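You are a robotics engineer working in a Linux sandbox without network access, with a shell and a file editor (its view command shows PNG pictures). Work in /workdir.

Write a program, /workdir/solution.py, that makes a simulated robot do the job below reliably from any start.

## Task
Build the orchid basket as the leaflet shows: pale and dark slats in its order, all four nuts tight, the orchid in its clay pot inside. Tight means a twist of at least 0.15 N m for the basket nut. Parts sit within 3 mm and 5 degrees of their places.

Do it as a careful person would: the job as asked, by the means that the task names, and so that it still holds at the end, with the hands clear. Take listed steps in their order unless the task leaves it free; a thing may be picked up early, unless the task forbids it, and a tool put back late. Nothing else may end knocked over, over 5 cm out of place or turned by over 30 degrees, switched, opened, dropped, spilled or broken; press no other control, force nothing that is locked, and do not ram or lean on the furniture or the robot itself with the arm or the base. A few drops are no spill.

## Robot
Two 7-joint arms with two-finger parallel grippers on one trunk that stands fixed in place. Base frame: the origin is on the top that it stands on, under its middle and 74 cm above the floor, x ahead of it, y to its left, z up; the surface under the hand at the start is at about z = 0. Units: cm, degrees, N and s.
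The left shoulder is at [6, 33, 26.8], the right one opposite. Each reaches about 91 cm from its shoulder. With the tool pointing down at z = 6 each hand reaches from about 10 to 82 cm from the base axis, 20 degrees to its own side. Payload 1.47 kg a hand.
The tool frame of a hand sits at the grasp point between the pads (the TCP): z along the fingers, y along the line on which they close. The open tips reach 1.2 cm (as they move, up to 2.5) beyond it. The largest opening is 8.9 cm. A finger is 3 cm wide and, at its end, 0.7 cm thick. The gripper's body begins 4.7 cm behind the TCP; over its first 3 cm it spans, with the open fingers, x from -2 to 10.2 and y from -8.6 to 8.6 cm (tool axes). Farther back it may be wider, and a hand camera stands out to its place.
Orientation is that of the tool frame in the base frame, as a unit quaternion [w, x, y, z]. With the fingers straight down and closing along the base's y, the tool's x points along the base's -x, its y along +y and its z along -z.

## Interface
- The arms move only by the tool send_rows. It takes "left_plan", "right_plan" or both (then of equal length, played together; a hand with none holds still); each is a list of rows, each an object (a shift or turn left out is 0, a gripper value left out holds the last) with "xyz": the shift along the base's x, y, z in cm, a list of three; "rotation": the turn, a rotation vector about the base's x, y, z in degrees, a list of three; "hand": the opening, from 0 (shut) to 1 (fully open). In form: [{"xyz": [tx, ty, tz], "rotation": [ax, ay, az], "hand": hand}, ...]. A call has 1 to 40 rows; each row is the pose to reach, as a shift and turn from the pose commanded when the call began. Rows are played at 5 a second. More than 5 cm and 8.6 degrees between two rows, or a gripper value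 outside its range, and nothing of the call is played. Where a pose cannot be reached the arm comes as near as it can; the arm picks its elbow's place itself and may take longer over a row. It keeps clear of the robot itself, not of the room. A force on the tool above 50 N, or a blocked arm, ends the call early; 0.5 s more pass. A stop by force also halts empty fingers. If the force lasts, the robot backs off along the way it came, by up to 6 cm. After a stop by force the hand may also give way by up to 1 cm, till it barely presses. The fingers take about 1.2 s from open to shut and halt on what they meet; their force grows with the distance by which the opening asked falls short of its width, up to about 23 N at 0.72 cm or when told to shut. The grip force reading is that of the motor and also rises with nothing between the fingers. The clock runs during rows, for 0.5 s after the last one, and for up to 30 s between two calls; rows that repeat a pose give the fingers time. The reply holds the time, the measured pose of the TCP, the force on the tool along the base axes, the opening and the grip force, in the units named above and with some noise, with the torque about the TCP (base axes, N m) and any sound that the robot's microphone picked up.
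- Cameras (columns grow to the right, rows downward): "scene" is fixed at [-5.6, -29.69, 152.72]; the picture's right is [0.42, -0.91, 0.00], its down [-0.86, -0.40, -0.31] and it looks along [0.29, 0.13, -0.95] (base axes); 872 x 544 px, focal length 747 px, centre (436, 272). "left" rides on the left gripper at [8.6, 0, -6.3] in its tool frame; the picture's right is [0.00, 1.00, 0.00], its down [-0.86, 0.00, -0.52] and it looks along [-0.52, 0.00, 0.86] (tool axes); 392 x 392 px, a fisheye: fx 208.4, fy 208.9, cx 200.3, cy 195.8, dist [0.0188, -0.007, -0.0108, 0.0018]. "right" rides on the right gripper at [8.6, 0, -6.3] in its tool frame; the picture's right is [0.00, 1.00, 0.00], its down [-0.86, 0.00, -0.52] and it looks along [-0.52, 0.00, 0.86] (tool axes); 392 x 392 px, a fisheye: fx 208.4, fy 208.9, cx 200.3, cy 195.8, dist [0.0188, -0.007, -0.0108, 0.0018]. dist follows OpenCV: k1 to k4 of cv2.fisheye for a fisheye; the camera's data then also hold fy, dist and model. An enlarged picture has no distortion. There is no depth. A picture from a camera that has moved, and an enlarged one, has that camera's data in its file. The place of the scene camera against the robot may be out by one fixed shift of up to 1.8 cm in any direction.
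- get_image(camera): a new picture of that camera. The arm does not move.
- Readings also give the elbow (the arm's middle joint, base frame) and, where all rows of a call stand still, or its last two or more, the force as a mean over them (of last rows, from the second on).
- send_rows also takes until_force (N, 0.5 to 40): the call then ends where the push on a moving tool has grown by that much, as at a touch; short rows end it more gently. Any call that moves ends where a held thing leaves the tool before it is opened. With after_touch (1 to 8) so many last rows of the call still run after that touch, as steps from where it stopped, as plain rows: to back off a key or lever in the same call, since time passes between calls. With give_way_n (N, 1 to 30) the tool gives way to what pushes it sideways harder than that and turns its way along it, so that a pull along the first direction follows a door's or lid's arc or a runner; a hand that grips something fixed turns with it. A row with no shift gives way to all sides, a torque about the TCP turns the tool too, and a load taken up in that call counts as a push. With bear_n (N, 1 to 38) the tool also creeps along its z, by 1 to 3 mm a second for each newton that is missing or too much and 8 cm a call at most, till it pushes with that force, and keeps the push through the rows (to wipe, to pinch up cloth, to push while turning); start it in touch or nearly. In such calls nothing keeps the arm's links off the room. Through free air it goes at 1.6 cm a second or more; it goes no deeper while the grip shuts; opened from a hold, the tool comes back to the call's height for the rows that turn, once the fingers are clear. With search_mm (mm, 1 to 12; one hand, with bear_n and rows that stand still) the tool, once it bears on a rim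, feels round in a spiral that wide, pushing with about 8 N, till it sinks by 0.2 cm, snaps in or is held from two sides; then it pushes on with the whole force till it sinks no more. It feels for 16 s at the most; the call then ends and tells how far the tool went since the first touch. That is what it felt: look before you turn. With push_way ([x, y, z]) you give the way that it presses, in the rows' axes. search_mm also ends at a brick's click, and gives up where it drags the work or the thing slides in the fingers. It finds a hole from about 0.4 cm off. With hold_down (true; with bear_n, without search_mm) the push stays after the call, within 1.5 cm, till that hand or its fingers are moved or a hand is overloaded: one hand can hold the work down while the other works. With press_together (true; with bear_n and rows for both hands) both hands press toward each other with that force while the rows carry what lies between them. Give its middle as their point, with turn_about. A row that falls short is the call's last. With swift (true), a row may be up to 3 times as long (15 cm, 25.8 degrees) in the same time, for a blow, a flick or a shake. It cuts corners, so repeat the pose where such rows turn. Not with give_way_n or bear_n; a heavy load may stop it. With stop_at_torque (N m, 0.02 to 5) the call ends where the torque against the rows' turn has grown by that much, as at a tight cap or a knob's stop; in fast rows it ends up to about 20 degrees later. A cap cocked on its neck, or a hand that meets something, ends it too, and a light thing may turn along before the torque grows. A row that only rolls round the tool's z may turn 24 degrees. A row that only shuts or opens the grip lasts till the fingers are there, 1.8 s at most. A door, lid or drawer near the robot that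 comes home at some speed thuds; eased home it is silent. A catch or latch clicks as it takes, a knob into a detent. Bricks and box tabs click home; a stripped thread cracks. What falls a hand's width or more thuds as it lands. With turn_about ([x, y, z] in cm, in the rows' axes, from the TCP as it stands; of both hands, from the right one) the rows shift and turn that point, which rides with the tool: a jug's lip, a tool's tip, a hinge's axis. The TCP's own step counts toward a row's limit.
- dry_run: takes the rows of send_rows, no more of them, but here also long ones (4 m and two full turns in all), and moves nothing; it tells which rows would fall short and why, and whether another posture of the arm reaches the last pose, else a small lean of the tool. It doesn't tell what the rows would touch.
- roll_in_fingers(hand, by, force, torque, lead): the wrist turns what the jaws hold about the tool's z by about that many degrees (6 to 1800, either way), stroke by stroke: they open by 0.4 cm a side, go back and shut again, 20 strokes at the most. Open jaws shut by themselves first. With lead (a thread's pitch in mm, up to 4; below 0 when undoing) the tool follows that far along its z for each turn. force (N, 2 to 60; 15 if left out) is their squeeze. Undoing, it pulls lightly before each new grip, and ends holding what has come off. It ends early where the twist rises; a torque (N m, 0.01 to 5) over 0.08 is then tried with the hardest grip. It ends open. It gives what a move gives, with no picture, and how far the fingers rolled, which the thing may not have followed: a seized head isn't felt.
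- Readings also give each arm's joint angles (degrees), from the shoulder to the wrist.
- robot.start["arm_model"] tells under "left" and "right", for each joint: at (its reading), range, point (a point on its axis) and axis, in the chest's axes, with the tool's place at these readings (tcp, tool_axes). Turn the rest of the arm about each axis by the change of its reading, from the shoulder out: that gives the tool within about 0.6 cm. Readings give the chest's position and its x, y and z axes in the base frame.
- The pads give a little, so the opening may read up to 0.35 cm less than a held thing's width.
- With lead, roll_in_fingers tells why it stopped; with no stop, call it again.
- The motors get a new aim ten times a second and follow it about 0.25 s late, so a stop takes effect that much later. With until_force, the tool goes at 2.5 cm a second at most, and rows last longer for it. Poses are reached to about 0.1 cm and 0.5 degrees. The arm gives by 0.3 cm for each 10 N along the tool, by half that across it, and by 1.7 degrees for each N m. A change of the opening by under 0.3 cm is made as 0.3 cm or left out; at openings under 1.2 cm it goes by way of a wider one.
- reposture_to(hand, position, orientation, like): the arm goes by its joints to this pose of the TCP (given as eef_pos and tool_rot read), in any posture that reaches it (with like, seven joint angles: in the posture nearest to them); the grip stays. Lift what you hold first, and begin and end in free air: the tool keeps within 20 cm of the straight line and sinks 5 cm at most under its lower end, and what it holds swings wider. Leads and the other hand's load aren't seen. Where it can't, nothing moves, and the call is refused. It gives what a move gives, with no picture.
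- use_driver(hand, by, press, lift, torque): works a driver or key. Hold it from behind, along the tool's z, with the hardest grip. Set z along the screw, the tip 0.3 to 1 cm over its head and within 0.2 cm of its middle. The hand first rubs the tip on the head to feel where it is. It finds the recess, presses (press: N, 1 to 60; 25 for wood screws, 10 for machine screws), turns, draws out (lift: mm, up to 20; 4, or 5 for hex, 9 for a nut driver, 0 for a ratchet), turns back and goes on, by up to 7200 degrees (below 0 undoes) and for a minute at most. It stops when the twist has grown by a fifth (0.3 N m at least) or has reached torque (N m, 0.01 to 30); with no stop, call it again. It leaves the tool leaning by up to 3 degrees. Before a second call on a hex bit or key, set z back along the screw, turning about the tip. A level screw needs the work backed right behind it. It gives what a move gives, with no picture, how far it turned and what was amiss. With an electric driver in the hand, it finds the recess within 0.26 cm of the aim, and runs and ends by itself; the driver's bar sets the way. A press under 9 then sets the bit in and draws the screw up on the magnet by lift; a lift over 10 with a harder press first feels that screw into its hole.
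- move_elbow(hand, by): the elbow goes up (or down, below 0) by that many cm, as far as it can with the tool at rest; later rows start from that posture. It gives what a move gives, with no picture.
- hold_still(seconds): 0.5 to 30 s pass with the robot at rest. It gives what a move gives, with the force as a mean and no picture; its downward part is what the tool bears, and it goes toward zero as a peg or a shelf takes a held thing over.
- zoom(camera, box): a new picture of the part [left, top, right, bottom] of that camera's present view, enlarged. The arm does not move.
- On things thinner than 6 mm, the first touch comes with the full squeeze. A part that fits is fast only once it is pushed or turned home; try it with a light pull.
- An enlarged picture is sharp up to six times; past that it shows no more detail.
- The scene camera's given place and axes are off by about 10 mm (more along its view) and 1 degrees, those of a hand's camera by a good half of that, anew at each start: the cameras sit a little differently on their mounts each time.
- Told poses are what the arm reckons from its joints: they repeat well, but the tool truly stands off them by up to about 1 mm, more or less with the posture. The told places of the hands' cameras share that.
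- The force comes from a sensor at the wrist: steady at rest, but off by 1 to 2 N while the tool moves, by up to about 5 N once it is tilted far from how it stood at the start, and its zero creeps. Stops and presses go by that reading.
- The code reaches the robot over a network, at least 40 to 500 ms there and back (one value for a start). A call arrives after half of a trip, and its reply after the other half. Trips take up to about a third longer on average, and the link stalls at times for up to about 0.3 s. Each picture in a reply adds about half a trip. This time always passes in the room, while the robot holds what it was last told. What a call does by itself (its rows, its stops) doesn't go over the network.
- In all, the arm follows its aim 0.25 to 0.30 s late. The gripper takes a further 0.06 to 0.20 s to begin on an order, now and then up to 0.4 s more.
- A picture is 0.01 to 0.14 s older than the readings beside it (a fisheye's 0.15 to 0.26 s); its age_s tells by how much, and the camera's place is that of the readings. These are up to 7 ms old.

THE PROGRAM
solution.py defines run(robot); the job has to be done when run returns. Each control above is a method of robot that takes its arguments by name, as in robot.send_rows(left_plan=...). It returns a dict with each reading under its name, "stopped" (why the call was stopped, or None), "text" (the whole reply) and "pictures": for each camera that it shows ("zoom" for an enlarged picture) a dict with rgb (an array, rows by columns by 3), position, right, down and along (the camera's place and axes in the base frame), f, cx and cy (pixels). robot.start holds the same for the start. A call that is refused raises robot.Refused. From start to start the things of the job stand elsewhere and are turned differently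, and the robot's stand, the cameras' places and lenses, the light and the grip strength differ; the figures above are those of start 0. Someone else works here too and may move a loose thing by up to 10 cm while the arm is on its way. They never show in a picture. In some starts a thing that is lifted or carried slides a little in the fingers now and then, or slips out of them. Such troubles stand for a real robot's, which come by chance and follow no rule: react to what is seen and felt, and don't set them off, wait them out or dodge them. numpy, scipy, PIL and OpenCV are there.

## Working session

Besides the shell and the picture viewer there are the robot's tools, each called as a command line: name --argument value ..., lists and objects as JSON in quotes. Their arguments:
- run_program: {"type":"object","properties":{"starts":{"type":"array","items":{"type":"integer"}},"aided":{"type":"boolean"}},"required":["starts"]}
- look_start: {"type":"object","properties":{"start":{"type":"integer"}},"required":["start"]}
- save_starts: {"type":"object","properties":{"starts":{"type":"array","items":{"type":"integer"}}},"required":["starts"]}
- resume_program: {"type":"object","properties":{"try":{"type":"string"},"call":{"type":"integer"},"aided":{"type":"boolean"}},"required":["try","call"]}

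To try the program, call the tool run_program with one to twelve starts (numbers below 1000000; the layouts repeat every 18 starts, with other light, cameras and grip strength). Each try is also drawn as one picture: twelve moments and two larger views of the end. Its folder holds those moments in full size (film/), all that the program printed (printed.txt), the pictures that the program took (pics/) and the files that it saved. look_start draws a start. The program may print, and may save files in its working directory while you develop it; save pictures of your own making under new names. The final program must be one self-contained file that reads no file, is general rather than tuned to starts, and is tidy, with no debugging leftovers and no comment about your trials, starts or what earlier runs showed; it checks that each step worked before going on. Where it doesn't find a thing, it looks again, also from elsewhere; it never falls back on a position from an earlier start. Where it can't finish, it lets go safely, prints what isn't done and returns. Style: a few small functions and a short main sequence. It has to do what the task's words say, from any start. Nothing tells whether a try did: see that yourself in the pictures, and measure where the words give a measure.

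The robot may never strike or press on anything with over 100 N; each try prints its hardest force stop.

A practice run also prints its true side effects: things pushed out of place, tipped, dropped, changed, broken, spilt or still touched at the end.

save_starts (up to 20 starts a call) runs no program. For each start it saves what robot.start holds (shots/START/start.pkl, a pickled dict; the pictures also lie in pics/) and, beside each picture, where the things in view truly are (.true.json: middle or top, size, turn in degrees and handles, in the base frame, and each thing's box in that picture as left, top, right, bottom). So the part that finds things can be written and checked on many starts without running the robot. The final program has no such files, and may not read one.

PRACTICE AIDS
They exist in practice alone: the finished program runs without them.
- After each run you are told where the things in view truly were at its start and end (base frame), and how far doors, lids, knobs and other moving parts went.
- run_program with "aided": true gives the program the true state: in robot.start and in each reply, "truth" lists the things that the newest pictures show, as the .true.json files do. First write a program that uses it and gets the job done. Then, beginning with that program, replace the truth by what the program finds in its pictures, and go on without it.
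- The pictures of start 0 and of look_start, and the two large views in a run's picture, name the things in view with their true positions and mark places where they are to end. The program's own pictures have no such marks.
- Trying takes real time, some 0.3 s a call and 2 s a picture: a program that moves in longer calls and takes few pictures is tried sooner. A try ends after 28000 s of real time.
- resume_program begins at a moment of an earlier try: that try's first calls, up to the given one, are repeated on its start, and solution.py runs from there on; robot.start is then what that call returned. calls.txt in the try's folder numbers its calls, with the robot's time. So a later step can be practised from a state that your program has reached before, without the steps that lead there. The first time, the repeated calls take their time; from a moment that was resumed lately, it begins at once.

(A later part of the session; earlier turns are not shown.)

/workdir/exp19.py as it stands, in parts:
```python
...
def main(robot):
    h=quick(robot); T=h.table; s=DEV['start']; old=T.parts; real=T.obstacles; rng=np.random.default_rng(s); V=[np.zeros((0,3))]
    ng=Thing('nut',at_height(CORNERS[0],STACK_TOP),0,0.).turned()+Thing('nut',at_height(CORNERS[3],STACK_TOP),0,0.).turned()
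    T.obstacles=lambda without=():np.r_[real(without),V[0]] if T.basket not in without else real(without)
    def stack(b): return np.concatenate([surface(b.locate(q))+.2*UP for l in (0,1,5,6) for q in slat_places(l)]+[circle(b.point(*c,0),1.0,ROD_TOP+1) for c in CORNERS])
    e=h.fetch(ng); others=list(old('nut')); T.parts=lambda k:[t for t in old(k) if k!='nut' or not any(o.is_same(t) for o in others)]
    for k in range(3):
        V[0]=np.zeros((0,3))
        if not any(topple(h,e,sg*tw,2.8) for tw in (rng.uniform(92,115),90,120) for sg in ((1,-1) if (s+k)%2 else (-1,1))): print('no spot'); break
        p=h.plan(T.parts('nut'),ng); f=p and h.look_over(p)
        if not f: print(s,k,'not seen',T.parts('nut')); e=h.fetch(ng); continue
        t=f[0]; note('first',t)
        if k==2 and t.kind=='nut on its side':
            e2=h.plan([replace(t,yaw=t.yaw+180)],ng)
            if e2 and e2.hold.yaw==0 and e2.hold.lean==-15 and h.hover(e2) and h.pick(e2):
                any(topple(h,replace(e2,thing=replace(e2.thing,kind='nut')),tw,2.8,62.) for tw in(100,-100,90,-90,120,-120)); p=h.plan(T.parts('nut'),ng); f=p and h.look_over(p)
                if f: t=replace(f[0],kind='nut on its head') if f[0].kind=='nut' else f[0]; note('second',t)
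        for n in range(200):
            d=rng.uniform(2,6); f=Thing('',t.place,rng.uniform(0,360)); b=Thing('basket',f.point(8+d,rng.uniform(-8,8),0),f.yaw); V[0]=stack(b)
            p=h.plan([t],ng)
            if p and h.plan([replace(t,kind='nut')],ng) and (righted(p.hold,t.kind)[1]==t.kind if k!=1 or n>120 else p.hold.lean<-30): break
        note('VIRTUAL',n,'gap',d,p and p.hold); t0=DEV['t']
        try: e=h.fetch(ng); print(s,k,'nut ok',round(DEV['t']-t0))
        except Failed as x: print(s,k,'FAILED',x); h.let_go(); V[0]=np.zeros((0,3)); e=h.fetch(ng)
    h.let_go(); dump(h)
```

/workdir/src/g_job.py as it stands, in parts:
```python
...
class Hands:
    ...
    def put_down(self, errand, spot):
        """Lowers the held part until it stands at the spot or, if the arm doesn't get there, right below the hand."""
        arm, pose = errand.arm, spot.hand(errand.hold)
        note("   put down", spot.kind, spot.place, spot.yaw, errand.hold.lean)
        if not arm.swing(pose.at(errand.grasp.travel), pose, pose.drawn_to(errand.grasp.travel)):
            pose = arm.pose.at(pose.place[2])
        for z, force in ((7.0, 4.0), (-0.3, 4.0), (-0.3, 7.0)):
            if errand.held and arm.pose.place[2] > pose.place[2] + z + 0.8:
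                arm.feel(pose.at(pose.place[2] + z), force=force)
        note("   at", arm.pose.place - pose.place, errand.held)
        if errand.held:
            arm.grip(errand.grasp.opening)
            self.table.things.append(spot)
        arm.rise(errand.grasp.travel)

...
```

```bash
cd /workdir && for s in 36 37 40 43 46; do echo == $s; grep -E "VIRTUAL|pick|put down|STOP|SOUND|REFUSED|not gripped|not taken|drag|second" runs/033_start$s/notes.txt | sed -E 's/Thing\(kind=//g; s/place=array//g; s/np.float(32|64)//g; s/\[[^]]*\]//g; s/, score=[^)]*\)+//g; s/([0-9]\.[0-9])[0-9]+/\1/g; s/ +/ /g; s/cost [0-9.]+//; s/^ ?[0-9]+ #[0-9]+ //; s/nut on its //; s/yaw [-0-9.]+ //; s/hold [-0-9.]+/lean/; s/Pose\(\(\), //; s/gap [0-9.]+//; s/put down/>/' | cut -c1-60 | tr '\n' '|' | sed 's/VIRTUAL/\nV/g'; echo; done
```

```text
== 36
pick nut right tw -4.6 lean 0.0  w 2.4 True |
V 0  yaw=0, lean=22.0)|REFUSED left 0.0 35.0|REFUSED left 0.0 35.0|REFUSED left 0.0 35.0|pick side right tw -84.1 lean -15.0  w 2.4 False |> nut 120.0 64.0|pick nut right tw -5.1 lean 0.0  w 2.4 True |
V 1  yaw=0, lean=-35.0)|pick nut right tw -122.7 lean -12.0  w 2.4 False |> nut 330.0 -12.0|pick side right tw 41.4 lean -15.0  w 2.4 False |> nut 30.0 64.0|pick nut right tw -6.0 lean 0.0  w 2.4 True |pick side right tw -96.5 lean -15.0  w 2.4 False |second 'head', (), yaw=0.0|
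V 38  yaw=0, lean=35.0)|pick nut right tw 114.7 lean -12.0  w 2.4 False |> nut 270.0 -12.0|pick head right tw -61.6 lean -8.0  w 2.4 False |> side 30.0 64.0|pick side right tw 70.0 lean -15.0  w 2.4 False |> nut 30.0 64.0|pick nut right tw -62.3 lean 0.0  w 2.4 True |> nut 270.0 0.0|
== 37
pick nut right tw 10.1 lean 0.0  w 2.4 True |
V 0  yaw=180, lean=-15.0)|pick side right tw -111.1 lean -15.0  w 2.4 False |> side 30.0 -15.0|pick side right tw -34.7 lean -15.0  w 2.4 False |> nut 270.0 64.0|pick nut right tw 3.9 lean 0.0  w 2.4 True |
V 7  yaw=180, lean=-35.0)|pick side right tw -93.4 lean -35.0  w 2.4 False |> side 210.0 -35.0|pick side left tw -75.2 lean -15.0  w 2.4 False |> nut 60.0 64.0|pick nut left tw -77.4 lean 0.0  w 2.4 True |> nut 270.0 0.0|
== 40
pick nut right tw -9.9 lean 0.0  w 2.3 True |
V 0  yaw=0, lean=25.0)|pick side right tw 73.1 lean 25.0  w 2.3 False |> side 60.0 25.0|pick side right tw 28.5 lean -15.0  w 2.3 False |> nut 90.0 64.0|pick nut right tw -3.8 lean 0.0  w 2.3 True |
V 14  yaw=180, lean=-35.0)|not taken 'nut', (), yaw=270.0|pick side left tw -12.9 lean 35.0  w 2.3 False |> side 240.0 35.0|pick side left tw -70.8 lean -15.0  w 2.3 False |> nut 270.0 64.0|pick nut right tw -13.4 lean 0.0  w 2.3 True |pick side right tw 90.4 lean -15.0  w 2.4 False |second 'head', (), yaw=0.0|
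V 199  yaw=0, lean=-8.0)|pick head right tw 12.9 lean -8.0  w 2.4 False |> side 300.0 64.0|pick side right tw -78.3 lean -15.0  w 2.4 False |> nut 330.0 64.0|pick nut right tw 0.4 lean 0.0  w 2.4 True |> nut 30.0 0.0|
== 43
STOP 54 send_rows stopped in row 4 (left hand): the held thi|pick nut left tw -26.6 lean 0.0  w 0.0 True LOST|pick nut right tw -39.0 lean -22.0  w 2.4 False |> nut 300.0 -22.0|pick nut left tw 6.9 lean 0.0  w 2.4 True |
V 3  yaw=0, lean=15.0)|pick side left tw -73.7 lean 15.0  w 2.4 False |> side 330.0 15.0|pick side left tw -39.0 lean -15.0  w 2.4 False |> nut 30.0 64.0|STOP 151 send_rows stopped in row 6 (left hand): the held th|pick nut left tw 54.8 lean 0.0  w 0.0 True LOST|pick head left tw -64.1 lean -8.0  w 2.4 False |> side 240.0 64.0|pick side left tw -82.4 lean -15.0  w 2.4 False |> nut 30.0 64.0|pick nut left tw 23.6 lean 0.0  w 2.4 True |
V 7  yaw=0, lean=-35.0)|pick side left tw -82.0 lean -35.0  w 2.4 False |> nut 0.0 44.0|pick nut left tw 4.1 lean 0.0  w 2.4 True |pick side left tw 94.6 lean -15.0  w 2.4 False |second 'head', (), yaw=0.0|
V 8  yaw=0, lean=12.0)|pick head right tw 75.1 lean 35.0  w 2.4 False |SOUND heard: thud|STOP 353 reposture_to stopped (right hand): the held thing l|> head 60.0 35.0|pick head left tw 9.7 lean -8.0  w 2.4 False |> side 330.0 64.0|pick nut left tw -4.0 lean 0.0  w 2.4 True |> nut 60.0 0.0|
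== 46
pick nut right tw -26.3 lean 0.0  w 2.4 True |
V 9  yaw=0, lean=25.0)|pick side right tw -70.0 lean 15.0  w 2.4 False |> side 120.0 15.0|not gripped 0.0|pick side right tw 63.3 lean -15.0  w 3.8 False LOST|pick head right tw 48.9 lean -22.0  w 2.4 False |> side 240.0 50.0|pick side right tw -57.9 lean -15.0  w 2.4 False |> nut 0.0 64.0|pick nut right tw 7.4 lean 0.0  w 2.4 True |
V 3  yaw=0, lean=-35.0)|pick side right tw -68.4 lean -25.0  w 2.4 False |> nut 90.0 54.0|pick nut right tw 6.1 lean 0.0  w 2.4 True |pick side right tw -96.3 lean -15.0  w 2.4 False |second 'head', (), yaw=0.0|
V 100  yaw=0, lean=12.0)|pick head right tw -25.8 lean 12.0  w 2.4 False |> head 150.0 12.0|pick head right tw 5.4 lean -8.0  w 2.4 False |> side 90.0 64.0|pick side right tw 43.6 lean -15.0  w 2.4 False |> nut 0.0 64.0|pick nut right tw 7.3 lean 0.0  w 2.4 True |> nut 60.0 0.0|
```

```bash
cd /workdir && python3 fin.py; diff final_v1.py solution.py; cp solution.py final_v2.py
```

```text
unused globals set()
gap shadows {'b', 'a'}
box shadows {'b', 'a'}
1549 lines; long: [(774, 129), (1028, 129)]
34a35
> HAND_CORNERS = [(-5.8, 0.0, -8.5), (11.0, 0.0, -6.0)]  # in tool axes: what meets the table first when the hand leans
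60,61c61,62
<     "nut on its side": Grasp(2.44, 3.8, 2.65, TRAVEL, 1, (0.5,), (-15.0,)),
<     "nut on its head": Grasp(2.44, 3.8, 2.65, TRAVEL, 12, (0.3,), (-8.0,)),
---
>     "nut on its side": Grasp(2.44, 3.8, 2.65, TRAVEL, 1, (0.5,), (-15.0, -25.0, -35.0, 0.0, 15.0, 25.0, 35.0)),
>     "nut on its head": Grasp(2.44, 3.8, 2.65, TRAVEL, 12, (0.3,), (-8.0, -22.0, -35.0, 12.0, 22.0, 35.0)),
1009,1014c1010,1016
<     """The hold and the kind with which a part is set down: a toppled one is tipped up on the way."""
<     if kind not in RIGHTING:
<         return hold, kind
<     kind, turn, height = RIGHTING[kind]
<     lean = hold.lean + turn * heading(hold.yaw)[0]
<     return Pose(height * UP - 2 * np.sin(np.radians(lean)) * heading(hold.yaw), hold.yaw, lean), kind
---
>     """The hold and the kind with which a part is set down: a toppled one is tipped up if the hand then clears the table."""
>     if kind in RIGHTING:
>         tipped, turn, height = RIGHTING[kind]
>         lean = hold.lean + turn * heading(hold.yaw)[0]
>         if height + pointing_down(0.0, lean).apply(HAND_CORNERS)[:, 2].min() > 0.5:
>             return Pose(height * UP - 2 * np.sin(np.radians(lean)) * heading(hold.yaw), hold.yaw, lean), tipped
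>     return hold, kind
1021,1023c1023
<         hold = Pose(np.array([offset, 0, grasp.height + 1.2 * abs(tilt)]) - 2 * tilt * heading(yaw), yaw, lean)
<         if -46 < righted(hold, kind)[0].lean < 81:
<             yield hold
---
>         yield Pose(np.array([offset, 0, grasp.height + 1.2 * abs(tilt)]) - 2 * tilt * heading(yaw), yaw, lean)
1103c1103,1104
<             cost = min(effort, relay) + 0.35 * abs(hold.place[0]) + 0.15 * abs(hold.lean) + delay[thing]
---
>             stays_toppled = kind in RIGHTING and righted(hold, kind)[1] == kind
>             cost = min(effort, relay) + 12 * stays_toppled + 0.35 * abs(hold.place[0]) + 0.15 * abs(hold.lean) + delay[thing]
1196c1197
<             if unmoved and not landed and errand.thing.part in FLAT:
---
>             if unmoved and not landed and errand.thing.kind in FLAT:
1215a1217
>         holds = [errand.hold, next(holds_for(kind))] if kind in RIGHTING else [errand.hold]
1224c1226,1227
<                 efforts = {spot: self.table.effort(arm, spot.hand(errand.hold), kind, obstacles) for spot in turns}
---
>                 efforts = {spot: max(self.table.effort(arm, spot.hand(hold), kind, obstacles) for hold in holds)
>                            for spot in turns}
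1227c1230
<                 if onward and (onward.goal or abs(errand.hold.lean) > STEEP):
---
>                 if onward and (onward.goal or kind in RIGHTING or abs(errand.hold.lean) > STEEP):
```

run_program --starts '[108,109,110,111,113,116,117,118,120,121,122,125]'

```text
start 108: the program ran to its end; ended at 2010 s after 700 calls; force stops 0; side effects: none; picture: runs/034_start108/film.png
truly, at the start (base frame, cm): basket floor middle [36.0, -13.0, 5.7], turned -90.0 degrees; clay pot middle [44.6, 3.3, 3.8], turned -12.0 degrees; orchid middle [53.6, 20.1, 10.5], turned -62.0 degrees; pale basket slat middle [23.9, 0.2, 0.6], turned -13.0 degrees; pale basket slat middle [29.7, 7.2, 0.6], turned -3.0 degrees; pale basket slat middle [31.7, 13.2, 0.6], turned -178.0 degrees; pale basket slat middle [22.6, 37.9, 0.6], turned -85.0 degrees; dark basket slat middle [26.3, -26.7, 0.6], turned 2.0 degrees; dark basket slat middle [49.1, -15.1, 0.6], turned 96.0 degrees; dark basket slat middle [21.8, -37.8, 0.6], turned 30.0 degrees; dark basket slat middle [34.0, -65.4, 0.6], turned -147.0 degrees; pale basket slat middle [33.6, 18.9, 0.6], turned 3.0 degrees; pale basket slat middle [35.4, 25.3, 0.6], turned -6.0 degrees; pale basket slat middle [58.0, -45.5, 0.6], turned -65.0 degrees; pale basket slat middle [34.2, -57.3, 0.6], turned 1.0 degrees; dark basket slat middle [40.7, -42.6, 0.6], turned -60.0 degrees
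truly, at the end (base frame, cm): basket floor middle [35.9, -13.0, 5.7], turned -89.0 degrees; clay pot middle [35.7, -13.0, 5.5], turned -11.0 degrees; orchid middle [35.7, -11.4, 12.2], turned -90.0 degrees; pale basket slat middle [29.9, -13.2, 2.3], turned -88.0 degrees; pale basket slat middle [35.9, -7.0, 3.5], turned 1.0 degrees; pale basket slat middle [29.9, -13.2, 7.1], turned 91.0 degrees; pale basket slat middle [36.0, -19.0, 8.3], turned -179.0 degrees; dark basket slat middle [30.0, -13.1, 4.7], turned 91.0 degrees; dark basket slat middle [41.8, -13.0, 4.7], turned 91.0 degrees; dark basket slat middle [29.9, -13.1, 9.5], turned 91.0 degrees; dark basket slat middle [36.0, -19.0, 5.9], turned -179.0 degrees; pale basket slat middle [35.8, -7.1, 8.3], turned 1.0 degrees; pale basket slat middle [41.8, -12.9, 7.1], turned -89.0 degrees; pale basket slat middle [36.0, -19.0, 3.5], turned 1.0 degrees; pale basket slat middle [41.9, -12.9, 2.3], turned 91.0 degrees; dark basket slat middle [35.7, -7.1, 5.9], turned 1.0 degrees
The basket is built.

start 109: the program ran to its end; ended at 2226 s after 734 calls; force stops 0; side effects: none; picture: runs/034_start109/film.png
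truly, at the start (base frame, cm): basket floor middle [26.9, -17.0, 5.7], turned 14.0 degrees; clay pot middle [51.9, 3.7, 3.8], turned 79.0 degrees; orchid middle [49.2, 17.7, 10.5], turned -92.0 degrees; pale basket slat middle [36.7, -3.6, 0.6], turned -1.0 degrees; pale basket slat middle [35.3, 1.8, 0.6], turned 2.0 degrees; pale basket slat middle [47.6, -9.8, 0.6], turned 1.0 degrees; pale basket slat middle [45.6, 35.9, 0.6], turned 163.0 degrees; dark basket slat middle [30.2, -29.7, 0.6], turned 0.0 degrees; dark basket slat middle [28.5, -36.7, 0.6], turned 11.0 degrees; dark basket slat middle [34.1, -45.4, 0.6], turned 5.0 degrees; dark basket slat middle [53.1, -32.7, 0.6], turned 105.0 degrees; pale basket slat middle [38.4, 29.2, 0.6], turned 7.0 degrees; pale basket slat middle [26.6, 19.1, 0.6], turned 1.0 degrees; pale basket slat middle [16.7, -64.7, 0.6], turned -125.0 degrees; pale basket slat middle [37.1, -68.5, 0.6], turned 143.0 degrees; dark basket slat middle [42.2, -53.4, 0.6], turned 9.0 degrees
truly, at the end (base frame, cm): basket floor middle [26.6, -16.6, 5.7], turned 12.0 degrees; clay pot middle [26.7, -16.7, 5.5], turned 180.0 degrees; orchid middle [28.1, -16.2, 12.2], turned -166.0 degrees; pale basket slat middle [27.9, -22.4, 2.3], turned 13.0 degrees; pale basket slat middle [32.4, -15.4, 3.5], turned -78.0 degrees; pale basket slat middle [20.7, -17.9, 3.5], turned -77.0 degrees; pale basket slat middle [20.7, -17.9, 8.3], turned -78.0 degrees; dark basket slat middle [27.8, -22.4, 4.7], turned 12.0 degrees; dark basket slat middle [20.7, -17.8, 5.9], turned 102.0 degrees; dark basket slat middle [32.5, -15.4, 5.9], turned 102.0 degrees; dark basket slat middle [27.7, -22.5, 9.5], turned -167.0 degrees; pale basket slat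 middle [25.3, -10.8, 7.1], turned 12.0 degrees; pale basket slat middle [32.3, -15.4, 8.3], turned -78.0 degrees; pale basket slat middle [27.8, -22.6, 7.1], turned 12.0 degrees; pale basket slat middle [25.3, -10.7, 2.3], turned -168.0 degrees; dark basket slat middle [25.3, -10.8, 4.7], turned 12.0 degrees
The basket is built.

start 110: the program ran to its end; ended at 2098 s after 694 calls; force stops 0; side effects: none; picture: runs/034_start110/film.png
truly, at the start (base frame, cm): basket floor middle [31.3, -9.7, 5.7], turned 83.0 degrees; clay pot middle [49.0, -7.9, 3.8], turned -107.0 degrees; orchid middle [50.9, 18.0, 10.5], turned -74.0 degrees; pale basket slat middle [19.7, 4.3, 0.6], turned -14.0 degrees; pale basket slat middle [41.6, 7.0, 0.6], turned -177.0 degrees; pale basket slat middle [30.9, 12.2, 0.6], turned -177.0 degrees; pale basket slat middle [28.2, 16.3, 0.6], turned 1.0 degrees; dark basket slat middle [57.6, -42.4, 0.6], turned 170.0 degrees; dark basket slat middle [31.2, -34.0, 0.6], turned -17.0 degrees; dark basket slat middle [35.6, -23.8, 0.6], turned 12.0 degrees; dark basket slat middle [34.7, -44.8, 0.6], turned 0.0 degrees; pale basket slat middle [21.1, 26.7, 0.6], turned -156.0 degrees; pale basket slat middle [40.7, 39.5, 0.6], turned 177.0 degrees; pale basket slat middle [38.5, -51.3, 0.6], turned 11.0 degrees; pale basket slat middle [31.6, -56.7, 0.6], turned 0.0 degrees; dark basket slat middle [22.1, -63.1, 0.6], turned 12.0 degrees
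truly, at the end (base frame, cm): basket floor middle [31.4, -9.1, 5.7], turned 78.0 degrees; clay pot middle [31.5, -9.1, 5.5], turned -89.0 degrees; orchid middle [31.7, -7.6, 12.2], turned -104.0 degrees; pale basket slat middle [30.1, -15.0, 3.5], turned -13.0 degrees; pale basket slat middle [32.8, -3.3, 8.3], turned 168.0 degrees; pale basket slat middle [37.2, -10.5, 7.1], turned 78.0 degrees; pale basket slat middle [25.5, -7.7, 7.1], turned -102.0 degrees; dark basket slat middle [37.3, -10.4, 9.5], turned -103.0 degrees; dark basket slat middle [30.3, -14.9, 5.9], turned -12.0 degrees; dark basket slat middle [37.3, -10.4, 4.7], turned 77.0 degrees; dark basket slat middle [25.6, -7.8, 4.7], turned 77.0 degrees; pale basket slat middle [30.2, -15.0, 8.3], turned -12.0 degrees; pale basket slat middle [25.6, -7.9, 2.3], turned 78.0 degrees; pale basket slat middle [37.3, -10.3, 2.3], turned 77.0 degrees; pale basket slat middle [32.7, -3.3, 3.5], turned -13.0 degrees; dark basket slat middle [32.8, -3.3, 5.9], turned -12.0 degrees
The basket is built.

start 111: the program ran to its end; ended at 2277 s after 708 calls; force stops 0; side effects: none; picture: runs/034_start111/film.png
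truly, at the start (base frame, cm): basket floor middle [39.3, -20.0, 5.7], turned 85.0 degrees; clay pot middle [47.6, -3.9, 3.8], turned -96.0 degrees; orchid middle [48.9, 12.8, 10.5], turned -73.0 degrees; pale basket slat middle [34.4, -4.0, 0.6], turned -8.0 degrees; pale basket slat middle [34.0, 2.1, 0.6], turned 0.0 degrees; pale basket slat middle [31.1, 6.9, 0.6], turned 2.0 degrees; pale basket slat middle [34.0, 11.0, 0.6], turned 1.0 degrees; dark basket slat middle [23.3, -38.4, 0.6], turned -174.0 degrees; dark basket slat middle [22.6, -12.5, 0.6], turned -82.0 degrees; dark basket slat middle [43.4, -38.8, 0.6], turned 63.0 degrees; dark basket slat middle [55.3, -56.7, 0.6], turned -83.0 degrees; pale basket slat middle [31.3, 16.5, 0.6], turned 3.0 degrees; pale basket slat middle [29.2, 24.6, 0.6], turned 11.0 degrees; pale basket slat middle [63.9, -43.1, 0.6], turned -6.0 degrees; pale basket slat middle [20.1, -60.7, 0.6], turned 174.0 degrees; dark basket slat middle [42.7, -54.9, 0.6], turned -178.0 degrees
truly, at the end (base frame, cm): basket floor middle [39.1, -20.1, 5.7], turned 85.0 degrees; clay pot middle [39.2, -20.1, 5.5], turned -102.0 degrees; orchid middle [39.1, -18.6, 12.2], turned -95.0 degrees; pale basket slat middle [45.1, -20.6, 2.3], turned 85.0 degrees; pale basket slat middle [39.6, -14.1, 3.5], turned -5.0 degrees; pale basket slat middle [33.1, -19.7, 7.1], turned -94.0 degrees; pale basket slat middle [39.6, -14.2, 8.3], turned -5.0 degrees; dark basket slat middle [33.1, -19.5, 9.5], turned -95.0 degrees; dark basket slat middle [39.6, -14.2, 5.9], turned 176.0 degrees; dark basket slat middle [45.1, -20.6, 9.5], turned -95.0 degrees; dark basket slat middle [38.6, -26.1, 5.9], turned -5.0 degrees; pale basket slat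 middle [38.6, -26.1, 3.5], turned -5.0 degrees; pale basket slat middle [45.0, -20.7, 7.1], turned -95.0 degrees; pale basket slat middle [38.6, -26.1, 8.3], turned -5.0 degrees; pale basket slat middle [33.0, -19.5, 2.3], turned -95.0 degrees; dark basket slat middle [45.1, -20.7, 4.7], turned -95.0 degrees
The basket is built.

start 113: the program ran to its end; ended at 2270 s after 691 calls; force stops 0; side effects: none; picture: runs/034_start113/film.png
truly, at the start (base frame, cm): basket floor middle [36.0, -13.0, 5.7], turned -90.0 degrees; clay pot middle [48.9, 4.6, 3.8], turned -85.0 degrees; orchid middle [55.4, 17.7, 10.5], turned -75.0 degrees; pale basket slat middle [30.2, -0.3, 0.6], turned 2.0 degrees; pale basket slat middle [21.5, 5.1, 0.6], turned 9.0 degrees; pale basket slat middle [33.6, 11.6, 0.6], turned 4.0 degrees; pale basket slat middle [31.0, 19.1, 0.6], turned 23.0 degrees; dark basket slat middle [23.9, -25.8, 0.6], turned -13.0 degrees; dark basket slat middle [44.2, -32.4, 0.6], turned -4.0 degrees; dark basket slat middle [55.7, -53.9, 0.6], turned 84.0 degrees; dark basket slat middle [27.4, -42.3, 0.6], turned -1.0 degrees; pale basket slat middle [32.7, 39.6, 0.6], turned 21.0 degrees; pale basket slat middle [40.2, 26.4, 0.6], turned 5.0 degrees; pale basket slat middle [33.2, -51.7, 0.6], turned 2.0 degrees; pale basket slat middle [34.6, -62.5, 0.6], turned 2.0 degrees; dark basket slat middle [33.2, -47.6, 0.6], turned 1.0 degrees
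truly, at the end (base frame, cm): basket floor middle [35.9, -14.3, 5.7], turned -96.0 degrees; clay pot middle [36.0, -14.2, 5.5], turned -60.0 degrees; orchid middle [36.0, -12.8, 12.2], turned -96.0 degrees; pale basket slat middle [41.9, -14.9, 2.3], turned 84.0 degrees; pale basket slat middle [29.9, -13.5, 2.3], turned 84.0 degrees; pale basket slat middle [36.6, -8.3, 3.5], turned -7.0 degrees; pale basket slat middle [41.8, -15.0, 7.1], turned -97.0 degrees; dark basket slat middle [29.9, -13.5, 4.7], turned 83.0 degrees; dark basket slat middle [41.8, -15.0, 4.7], turned 84.0 degrees; dark basket slat middle [36.5, -8.3, 5.9], turned 174.0 degrees; dark basket slat middle [29.9, -13.5, 9.5], turned 84.0 degrees; pale basket slat middle [35.2, -20.2, 3.5], turned -7.0 degrees; pale basket slat middle [29.9, -13.6, 7.1], turned -97.0 degrees; pale basket slat middle [36.5, -8.4, 8.3], turned -6.0 degrees; pale basket slat middle [35.2, -20.3, 8.3], turned 173.0 degrees; dark basket slat middle [41.8, -14.9, 9.5], turned 84.0 degrees
The basket is built.

start 116: the program ran to its end; ended at 2550 s after 782 calls; force stops 0; side effects: none; picture: runs/034_start116/film.png
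truly, at the start (base frame, cm): basket floor middle [18.5, -11.9, 5.7], turned -92.0 degrees; clay pot middle [43.8, 6.7, 3.8], turned -90.0 degrees; orchid middle [45.1, 19.9, 10.5], turned -81.0 degrees; pale basket slat middle [25.2, 1.1, 0.6], turned -9.0 degrees; pale basket slat middle [30.1, 6.6, 0.6], turned 2.0 degrees; pale basket slat middle [26.2, 11.3, 0.6], turned -3.0 degrees; pale basket slat middle [19.7, 36.4, 0.6], turned -10.0 degrees; dark basket slat middle [36.3, -17.3, 0.6], turned -4.0 degrees; dark basket slat middle [32.4, -27.5, 0.6], turned 155.0 degrees; dark basket slat middle [46.8, -51.6, 0.6], turned -162.0 degrees; dark basket slat middle [31.6, -40.1, 0.6], turned 18.0 degrees; pale basket slat middle [29.3, 19.7, 0.6], turned 11.0 degrees; pale basket slat middle [28.1, 25.6, 0.6], turned 4.0 degrees; pale basket slat middle [24.6, -51.9, 0.6], turned -1.0 degrees; pale basket slat middle [24.3, -65.5, 0.6], turned -34.0 degrees; dark basket slat middle [28.0, -46.5, 0.6], turned 3.0 degrees
truly, at the end (base frame, cm): basket floor middle [19.5, -9.9, 5.7], turned -112.0 degrees; clay pot middle [19.6, -9.9, 5.5], turned 37.0 degrees; orchid middle [19.9, -8.5, 12.2], turned -111.0 degrees; pale basket slat middle [25.0, -12.1, 2.3], turned 68.0 degrees; pale basket slat middle [14.0, -7.7, 7.1], turned 68.0 degrees; pale basket slat middle [25.0, -12.3, 7.1], turned -112.0 degrees; pale basket slat middle [17.2, -15.5, 8.3], turned -22.0 degrees; dark basket slat middle [25.1, -12.2, 4.7], turned 67.0 degrees; dark basket slat middle [17.2, -15.5, 5.9], turned 158.0 degrees; dark basket slat middle [14.0, -7.6, 4.7], turned -112.0 degrees; dark basket slat middle [21.8, -4.4, 5.9], turned -22.0 degrees; pale basket slat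 middle [21.8, -4.5, 3.5], turned -22.0 degrees; pale basket slat middle [21.8, -4.5, 8.3], turned -22.0 degrees; pale basket slat middle [17.3, -15.5, 3.5], turned -22.0 degrees; pale basket slat middle [14.0, -7.6, 2.3], turned 67.0 degrees; dark basket slat middle [25.1, -12.1, 9.5], turned 67.0 degrees
The basket is built.

start 117: the program ran to its end; ended at 2109 s after 692 calls; force stops 0; side effects: none; picture: runs/034_start117/film.png
truly, at the start (base frame, cm): basket floor middle [36.2, -11.7, 5.7], turned -88.0 degrees; clay pot middle [51.7, -10.8, 3.8], turned -36.0 degrees; orchid middle [50.2, 8.0, 10.5], turned -107.0 degrees; pale basket slat middle [34.8, 0.9, 0.6], turned -1.0 degrees; pale basket slat middle [20.8, 7.0, 0.6], turned -1.0 degrees; pale basket slat middle [35.3, 11.6, 0.6], turned 2.0 degrees; pale basket slat middle [34.0, 16.0, 0.6], turned 1.0 degrees; dark basket slat middle [20.2, -13.7, 0.6], turned 68.0 degrees; dark basket slat middle [48.3, -29.1, 0.6], turned -82.0 degrees; dark basket slat middle [28.1, -28.1, 0.6], turned 15.0 degrees; dark basket slat middle [23.4, -44.5, 0.6], turned -6.0 degrees; pale basket slat middle [29.2, 20.2, 0.6], turned 174.0 degrees; pale basket slat middle [29.9, 27.4, 0.6], turned 167.0 degrees; pale basket slat middle [34.9, -51.5, 0.6], turned 20.0 degrees; pale basket slat middle [52.4, -57.2, 0.6], turned 170.0 degrees; dark basket slat middle [39.2, -65.2, 0.6], turned 110.0 degrees
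truly, at the end (base frame, cm): basket floor middle [35.5, -11.6, 5.7], turned -87.0 degrees; clay pot middle [35.6, -11.6, 5.5], turned -32.0 degrees; orchid middle [35.3, -10.2, 12.2], turned -86.0 degrees; pale basket slat middle [41.5, -11.3, 2.3], turned 93.0 degrees; pale basket slat middle [35.2, -5.7, 3.5], turned 3.0 degrees; pale basket slat middle [29.6, -11.9, 7.1], turned -87.0 degrees; pale basket slat middle [35.2, -5.7, 8.3], turned 3.0 degrees; dark basket slat middle [35.2, -5.7, 5.9], turned 4.0 degrees; dark basket slat middle [29.5, -12.0, 4.7], turned 93.0 degrees; dark basket slat middle [35.9, -17.6, 5.9], turned 3.0 degrees; dark basket slat middle [41.5, -11.3, 9.5], turned 92.0 degrees; pale basket slat middle [35.9, -17.6, 8.3], turned -177.0 degrees; pale basket slat middle [41.5, -11.3, 7.1], turned 93.0 degrees; pale basket slat middle [29.5, -11.9, 2.3], turned 93.0 degrees; pale basket slat middle [35.9, -17.6, 3.5], turned -177.0 degrees; dark basket slat middle [41.4, -11.2, 4.7], turned -87.0 degrees
The basket is built.

start 118: the program ran to its end; ended at 2049 s after 709 calls; force stops 0; side effects: none; picture: runs/034_start118/film.png
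truly, at the start (base frame, cm): basket floor middle [34.6, -18.6, 5.7], turned 171.0 degrees; clay pot middle [43.4, -3.2, 3.8], turned -171.0 degrees; orchid middle [53.5, 20.0, 10.5], turned -97.0 degrees; pale basket slat middle [26.6, -2.5, 0.6], turned 156.0 degrees; pale basket slat middle [35.9, 6.9, 0.6], turned -1.0 degrees; pale basket slat middle [34.0, 11.4, 0.6], turned -5.0 degrees; pale basket slat middle [34.0, 16.0, 0.6], turned 1.0 degrees; dark basket slat middle [49.7, -3.8, 0.6], turned -90.0 degrees; dark basket slat middle [27.9, -33.2, 0.6], turned -175.0 degrees; dark basket slat middle [28.6, -49.5, 0.6], turned 175.0 degrees; dark basket slat middle [27.9, -41.9, 0.6], turned -174.0 degrees; pale basket slat middle [23.2, 20.6, 0.6], turned 2.0 degrees; pale basket slat middle [31.4, 29.8, 0.6], turned 2.0 degrees; pale basket slat middle [30.8, -63.6, 0.6], turned -170.0 degrees; pale basket slat middle [36.8, -56.3, 0.6], turned -13.0 degrees; dark basket slat middle [56.6, -46.3, 0.6], turned 9.0 degrees
truly, at the end (base frame, cm): basket floor middle [34.2, -18.7, 5.7], turned 169.0 degrees; clay pot middle [34.2, -18.6, 5.5], turned -179.0 degrees; orchid middle [32.6, -18.4, 12.2], turned -12.0 degrees; pale basket slat middle [33.1, -24.6, 2.3], turned 169.0 degrees; pale basket slat middle [35.4, -12.8, 7.1], turned -11.0 degrees; pale basket slat middle [33.1, -24.5, 7.1], turned -11.0 degrees; pale basket slat middle [28.3, -17.6, 8.3], turned -101.0 degrees; dark basket slat middle [35.4, -12.8, 9.5], turned 169.0 degrees; dark basket slat middle [33.1, -24.6, 9.5], turned 168.0 degrees; dark basket slat middle [35.3, -12.8, 4.7], turned 168.0 degrees; dark basket slat middle [40.1, -19.7, 5.9], turned -100.0 degrees; pale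 basket slat middle [40.1, -19.8, 8.3], turned 79.0 degrees; pale basket slat middle [40.1, -19.8, 3.5], turned -101.0 degrees; pale basket slat middle [35.3, -12.7, 2.3], turned 168.0 degrees; pale basket slat middle [28.3, -17.5, 3.5], turned 79.0 degrees; dark basket slat middle [33.1, -24.5, 4.7], turned -11.0 degrees
The basket is built.

start 120: the program ran to its end; ended at 2119 s after 697 calls; force stops 0; side effects: none; picture: runs/034_start120/film.png
truly, at the start (base frame, cm): basket floor middle [28.2, -10.7, 5.7], turned -90.0 degrees; clay pot middle [50.1, 14.2, 3.8], turned 69.0 degrees; orchid middle [48.8, 28.0, 10.5], turned -75.0 degrees; pale basket slat middle [27.9, 11.6, 0.6], turned 4.0 degrees; pale basket slat middle [21.1, 3.6, 0.6], turned -5.0 degrees; pale basket slat middle [32.5, 22.8, 0.6], turned -30.0 degrees; pale basket slat middle [30.1, 49.3, 0.6], turned -175.0 degrees; dark basket slat middle [41.1, -10.1, 0.6], turned 80.0 degrees; dark basket slat middle [33.9, -23.1, 0.6], turned 3.0 degrees; dark basket slat middle [47.1, -26.2, 0.6], turned 93.0 degrees; dark basket slat middle [25.6, -29.2, 0.6], turned 5.0 degrees; pale basket slat middle [30.8, 30.5, 0.6], turned -1.0 degrees; pale basket slat middle [23.8, 37.9, 0.6], turned 16.0 degrees; pale basket slat middle [55.3, -35.2, 0.6], turned -120.0 degrees; pale basket slat middle [39.3, -43.2, 0.6], turned -171.0 degrees; dark basket slat middle [19.9, -37.8, 0.6], turned 165.0 degrees
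truly, at the end (base frame, cm): basket floor middle [28.0, -10.7, 5.7], turned -92.0 degrees; clay pot middle [28.1, -10.7, 5.5], turned -23.0 degrees; orchid middle [28.0, -9.3, 12.2], turned -93.0 degrees; pale basket slat middle [34.1, -10.9, 7.1], turned 88.0 degrees; pale basket slat middle [34.1, -10.8, 2.3], turned 88.0 degrees; pale basket slat middle [22.1, -10.4, 7.1], turned -92.0 degrees; pale basket slat middle [28.3, -4.6, 3.5], turned 178.0 degrees; dark basket slat middle [34.1, -11.0, 4.7], turned 88.0 degrees; dark basket slat middle [22.1, -10.4, 4.7], turned 88.0 degrees; dark basket slat middle [28.2, -4.7, 5.9], turned -2.0 degrees; dark basket slat middle [34.0, -10.9, 9.5], turned 88.0 degrees; pale basket slat middle [28.2, -4.8, 8.3], turned -2.0 degrees; pale basket slat middle [27.8, -16.7, 8.3], turned -2.0 degrees; pale basket slat middle [27.9, -16.6, 3.5], turned 178.0 degrees; pale basket slat middle [22.0, -10.5, 2.3], turned -92.0 degrees; dark basket slat middle [22.0, -10.4, 9.5], turned -92.0 degrees
The basket is built.

start 121: the program ran to its end; ended at 2088 s after 739 calls; force stops 0; side effects: none; picture: runs/034_start121/film.png
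truly, at the start (base frame, cm): basket floor middle [25.9, -10.7, 5.7], turned 176.0 degrees; clay pot middle [44.4, -3.6, 3.8], turned -13.0 degrees; orchid middle [55.2, 22.5, 10.5], turned -66.0 degrees; pale basket slat middle [36.9, 5.6, 0.6], turned -12.0 degrees; pale basket slat middle [34.1, 11.6, 0.6], turned 3.0 degrees; pale basket slat middle [34.0, 16.0, 0.6], turned -1.0 degrees; pale basket slat middle [34.3, 21.2, 0.6], turned -5.0 degrees; dark basket slat middle [29.0, -25.7, 0.6], turned 161.0 degrees; dark basket slat middle [47.4, -24.7, 0.6], turned -78.0 degrees; dark basket slat middle [32.5, -32.8, 0.6], turned 1.0 degrees; dark basket slat middle [33.4, -37.2, 0.6], turned -2.0 degrees; pale basket slat middle [24.9, 28.2, 0.6], turned -15.0 degrees; pale basket slat middle [23.5, 38.4, 0.6], turned 157.0 degrees; pale basket slat middle [26.4, -47.2, 0.6], turned -180.0 degrees; pale basket slat middle [27.6, -60.0, 0.6], turned 80.0 degrees; dark basket slat middle [32.9, -43.0, 0.6], turned -4.0 degrees
truly, at the end (base frame, cm): basket floor middle [25.7, -10.7, 5.7], turned 174.0 degrees; clay pot middle [25.8, -10.7, 5.5], turned 10.0 degrees; orchid middle [24.1, -10.6, 12.2], turned -7.0 degrees; pale basket slat middle [26.3, -4.7, 2.3], turned -6.0 degrees; pale basket slat middle [31.6, -11.3, 3.5], turned -96.0 degrees; pale basket slat middle [26.3, -4.8, 7.1], turned -6.0 degrees; pale basket slat middle [25.1, -16.7, 7.1], turned -6.0 degrees; dark basket slat middle [26.3, -4.7, 4.7], turned 175.0 degrees; dark basket slat middle [25.1, -16.6, 4.7], turned -6.0 degrees; dark basket slat middle [26.2, -4.8, 9.5], turned -6.0 degrees; dark basket slat middle [31.7, -11.3, 5.9], turned 84.0 degrees; pale basket slat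 middle [19.7, -10.0, 8.3], turned -96.0 degrees; pale basket slat middle [31.6, -11.4, 8.3], turned 84.0 degrees; pale basket slat middle [19.8, -10.1, 3.5], turned -96.0 degrees; pale basket slat middle [25.1, -16.7, 2.3], turned 175.0 degrees; dark basket slat middle [19.7, -10.1, 5.9], turned 84.0 degrees
The basket is built.

start 122: the program ran to its end; ended at 2527 s after 779 calls; force stops 0; side effects: none; picture: runs/034_start122/film.png
truly, at the start (base frame, cm): basket floor middle [36.0, -13.0, 5.7], turned -90.0 degrees; clay pot middle [64.4, 21.1, 3.8], turned -161.0 degrees; orchid middle [48.3, 22.2, 10.5], turned -89.0 degrees; pale basket slat middle [25.7, 0.5, 0.6], turned -171.0 degrees; pale basket slat middle [33.7, 6.6, 0.6], turned -6.0 degrees; pale basket slat middle [32.2, 11.8, 0.6], turned -4.0 degrees; pale basket slat middle [34.5, 16.6, 0.6], turned -2.0 degrees; dark basket slat middle [53.1, -44.6, 0.6], turned -175.0 degrees; dark basket slat middle [31.7, -32.9, 0.6], turned 1.0 degrees; dark basket slat middle [26.9, -27.1, 0.6], turned 14.0 degrees; dark basket slat middle [26.9, -59.2, 0.6], turned -156.0 degrees; pale basket slat middle [31.1, 22.4, 0.6], turned -2.0 degrees; pale basket slat middle [24.3, 29.3, 0.6], turned 8.0 degrees; pale basket slat middle [43.3, -50.0, 0.6], turned -7.0 degrees; pale basket slat middle [51.4, -57.7, 0.6], turned 6.0 degrees; dark basket slat middle [26.3, -41.8, 0.6], turned -139.0 degrees
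truly, at the end (base frame, cm): basket floor middle [35.3, -13.0, 5.7], turned -91.0 degrees; clay pot middle [35.4, -13.1, 5.5], turned 76.0 degrees; orchid middle [35.2, -11.5, 12.2], turned -90.0 degrees; pale basket slat middle [41.2, -13.0, 2.3], turned 89.0 degrees; pale basket slat middle [35.4, -7.0, 3.5], turned -1.0 degrees; pale basket slat middle [35.1, -19.0, 3.5], turned -1.0 degrees; pale basket slat middle [41.3, -13.2, 7.1], turned -91.0 degrees; dark basket slat middle [29.4, -12.9, 4.7], turned -91.0 degrees; dark basket slat middle [41.3, -13.1, 9.5], turned 89.0 degrees; dark basket slat middle [41.4, -13.2, 4.7], turned 89.0 degrees; dark basket slat middle [35.4, -7.0, 5.9], turned 178.0 degrees; pale basket slat middle [29.3, -12.9, 7.1], turned -91.0 degrees; pale basket slat middle [35.5, -7.1, 8.3], turned -1.0 degrees; pale basket slat middle [29.3, -12.8, 2.3], turned 89.0 degrees; pale basket slat middle [35.2, -19.1, 8.3], turned -1.0 degrees; dark basket slat middle [35.2, -19.0, 5.9], turned 179.0 degrees
The basket is built.

start 125: the program ran to its end; ended at 2294 s after 746 calls; force stops 0; side effects: none; picture: runs/034_start125/film.png
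truly, at the start (base frame, cm): basket floor middle [31.9, 22.9, 5.7], turned 165.0 degrees; clay pot middle [47.5, 27.6, 3.8], turned -88.0 degrees; orchid middle [46.6, 53.5, 10.5], turned -98.0 degrees; pale basket slat middle [31.0, 35.6, 0.6], turned 1.0 degrees; pale basket slat middle [39.8, 42.1, 0.6], turned 1.0 degrees; pale basket slat middle [29.0, 46.0, 0.6], turned -1.0 degrees; pale basket slat middle [22.5, 49.6, 0.6], turned 0.0 degrees; dark basket slat middle [25.8, 7.5, 0.6], turned 5.0 degrees; dark basket slat middle [25.5, 2.4, 0.6], turned -5.0 degrees; dark basket slat middle [26.6, -2.6, 0.6], turned -2.0 degrees; dark basket slat middle [31.7, -6.8, 0.6], turned 1.0 degrees; pale basket slat middle [17.8, 57.8, 0.6], turned -8.0 degrees; pale basket slat middle [19.5, 74.6, 0.6], turned 157.0 degrees; pale basket slat middle [21.8, -29.5, 0.6], turned 47.0 degrees; pale basket slat middle [28.4, -19.2, 0.6], turned -175.0 degrees; dark basket slat middle [18.5, -11.8, 0.6], turned -7.0 degrees
truly, at the end (base frame, cm): basket floor middle [31.1, 24.7, 5.7], turned 161.0 degrees; clay pot middle [31.2, 24.6, 5.5], turned -105.0 degrees; orchid middle [29.7, 25.1, 12.2], turned -19.0 degrees; pale basket slat middle [33.1, 30.4, 2.3], turned -19.0 degrees; pale basket slat middle [25.5, 26.7, 8.3], turned -109.0 degrees; pale basket slat middle [33.1, 30.3, 7.1], turned -19.0 degrees; pale basket slat middle [29.1, 19.0, 7.1], turned -19.0 degrees; dark basket slat middle [29.1, 19.0, 4.7], turned -19.0 degrees; dark basket slat middle [25.5, 26.7, 5.9], turned -109.0 degrees; dark basket slat middle [33.1, 30.3, 9.5], turned -19.0 degrees; dark basket slat middle [29.1, 19.1, 9.5], turned -19.0 degrees; pale basket slat middle [29.1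, 19.0, 2.3], turned -19.0 degrees; pale basket slat middle [25.4, 26.6, 3.5], turned 71.0 degrees; pale basket slat middle [36.7, 22.7, 8.3], turned -109.0 degrees; pale basket slat middle [36.8, 22.7, 3.5], turned -109.0 degrees; dark basket slat middle [36.8, 22.7, 5.9], turned 71.0 degrees
The basket is built.
```

```bash
cd /workdir; cmp solution.py final_v2.py && cmp solution.py runs/034_start108/solution.py && echo same; for d in runs/034_*; do echo -n "$(basename $d) rolls $(grep -c roll_in $d/calls.txt) groups: "; awk '/roll_in/{n++;next} n{printf "%d ",n; n=0}' $d/calls.txt; echo " calls $(wc -l < $d/calls.txt)"; done; ls runs/034_start108/film; ls runs/034_start108/pics | tail -8; python3 -c "
import cv2;print(cv2.imread('/workdir/runs/034_start108/film.png').shape)"
```

```text
same
034_start108 rolls 32 groups: 8 8 8 8  calls 700
034_start109 rolls 32 groups: 8 8 8 8  calls 734
034_start110 rolls 32 groups: 8 8 8 8  calls 694
034_start111 rolls 32 groups: 8 8 8 8  calls 708
034_start113 rolls 32 groups: 8 8 8 8  calls 691
034_start116 rolls 32 groups: 8 8 8 8  calls 782
034_start117 rolls 32 groups: 8 8 8 8  calls 692
034_start118 rolls 32 groups: 8 8 8 8  calls 709
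034_start120 rolls 32 groups: 8 8 8 8  calls 697
034_start121 rolls 32 groups: 8 8 8 8  calls 739
034_start122 rolls 34 groups: 8 8 8 10  calls 779
034_start125 rolls 32 groups: 8 8 8 8  calls 746
00_0s.png
01_67s.png
02_107s.png
03_182s.png
04_293s.png
05_457s.png
06_632s.png
07_871s.png
08_1085s.png
09_1381s.png
10_1633s.png
11_2010s.png
752_left.json
752_left.png
753_zoom.json
753_zoom.png
761_left.json
761_left.png
762_left.json
762_left.png
(1000, 1280, 3)
```

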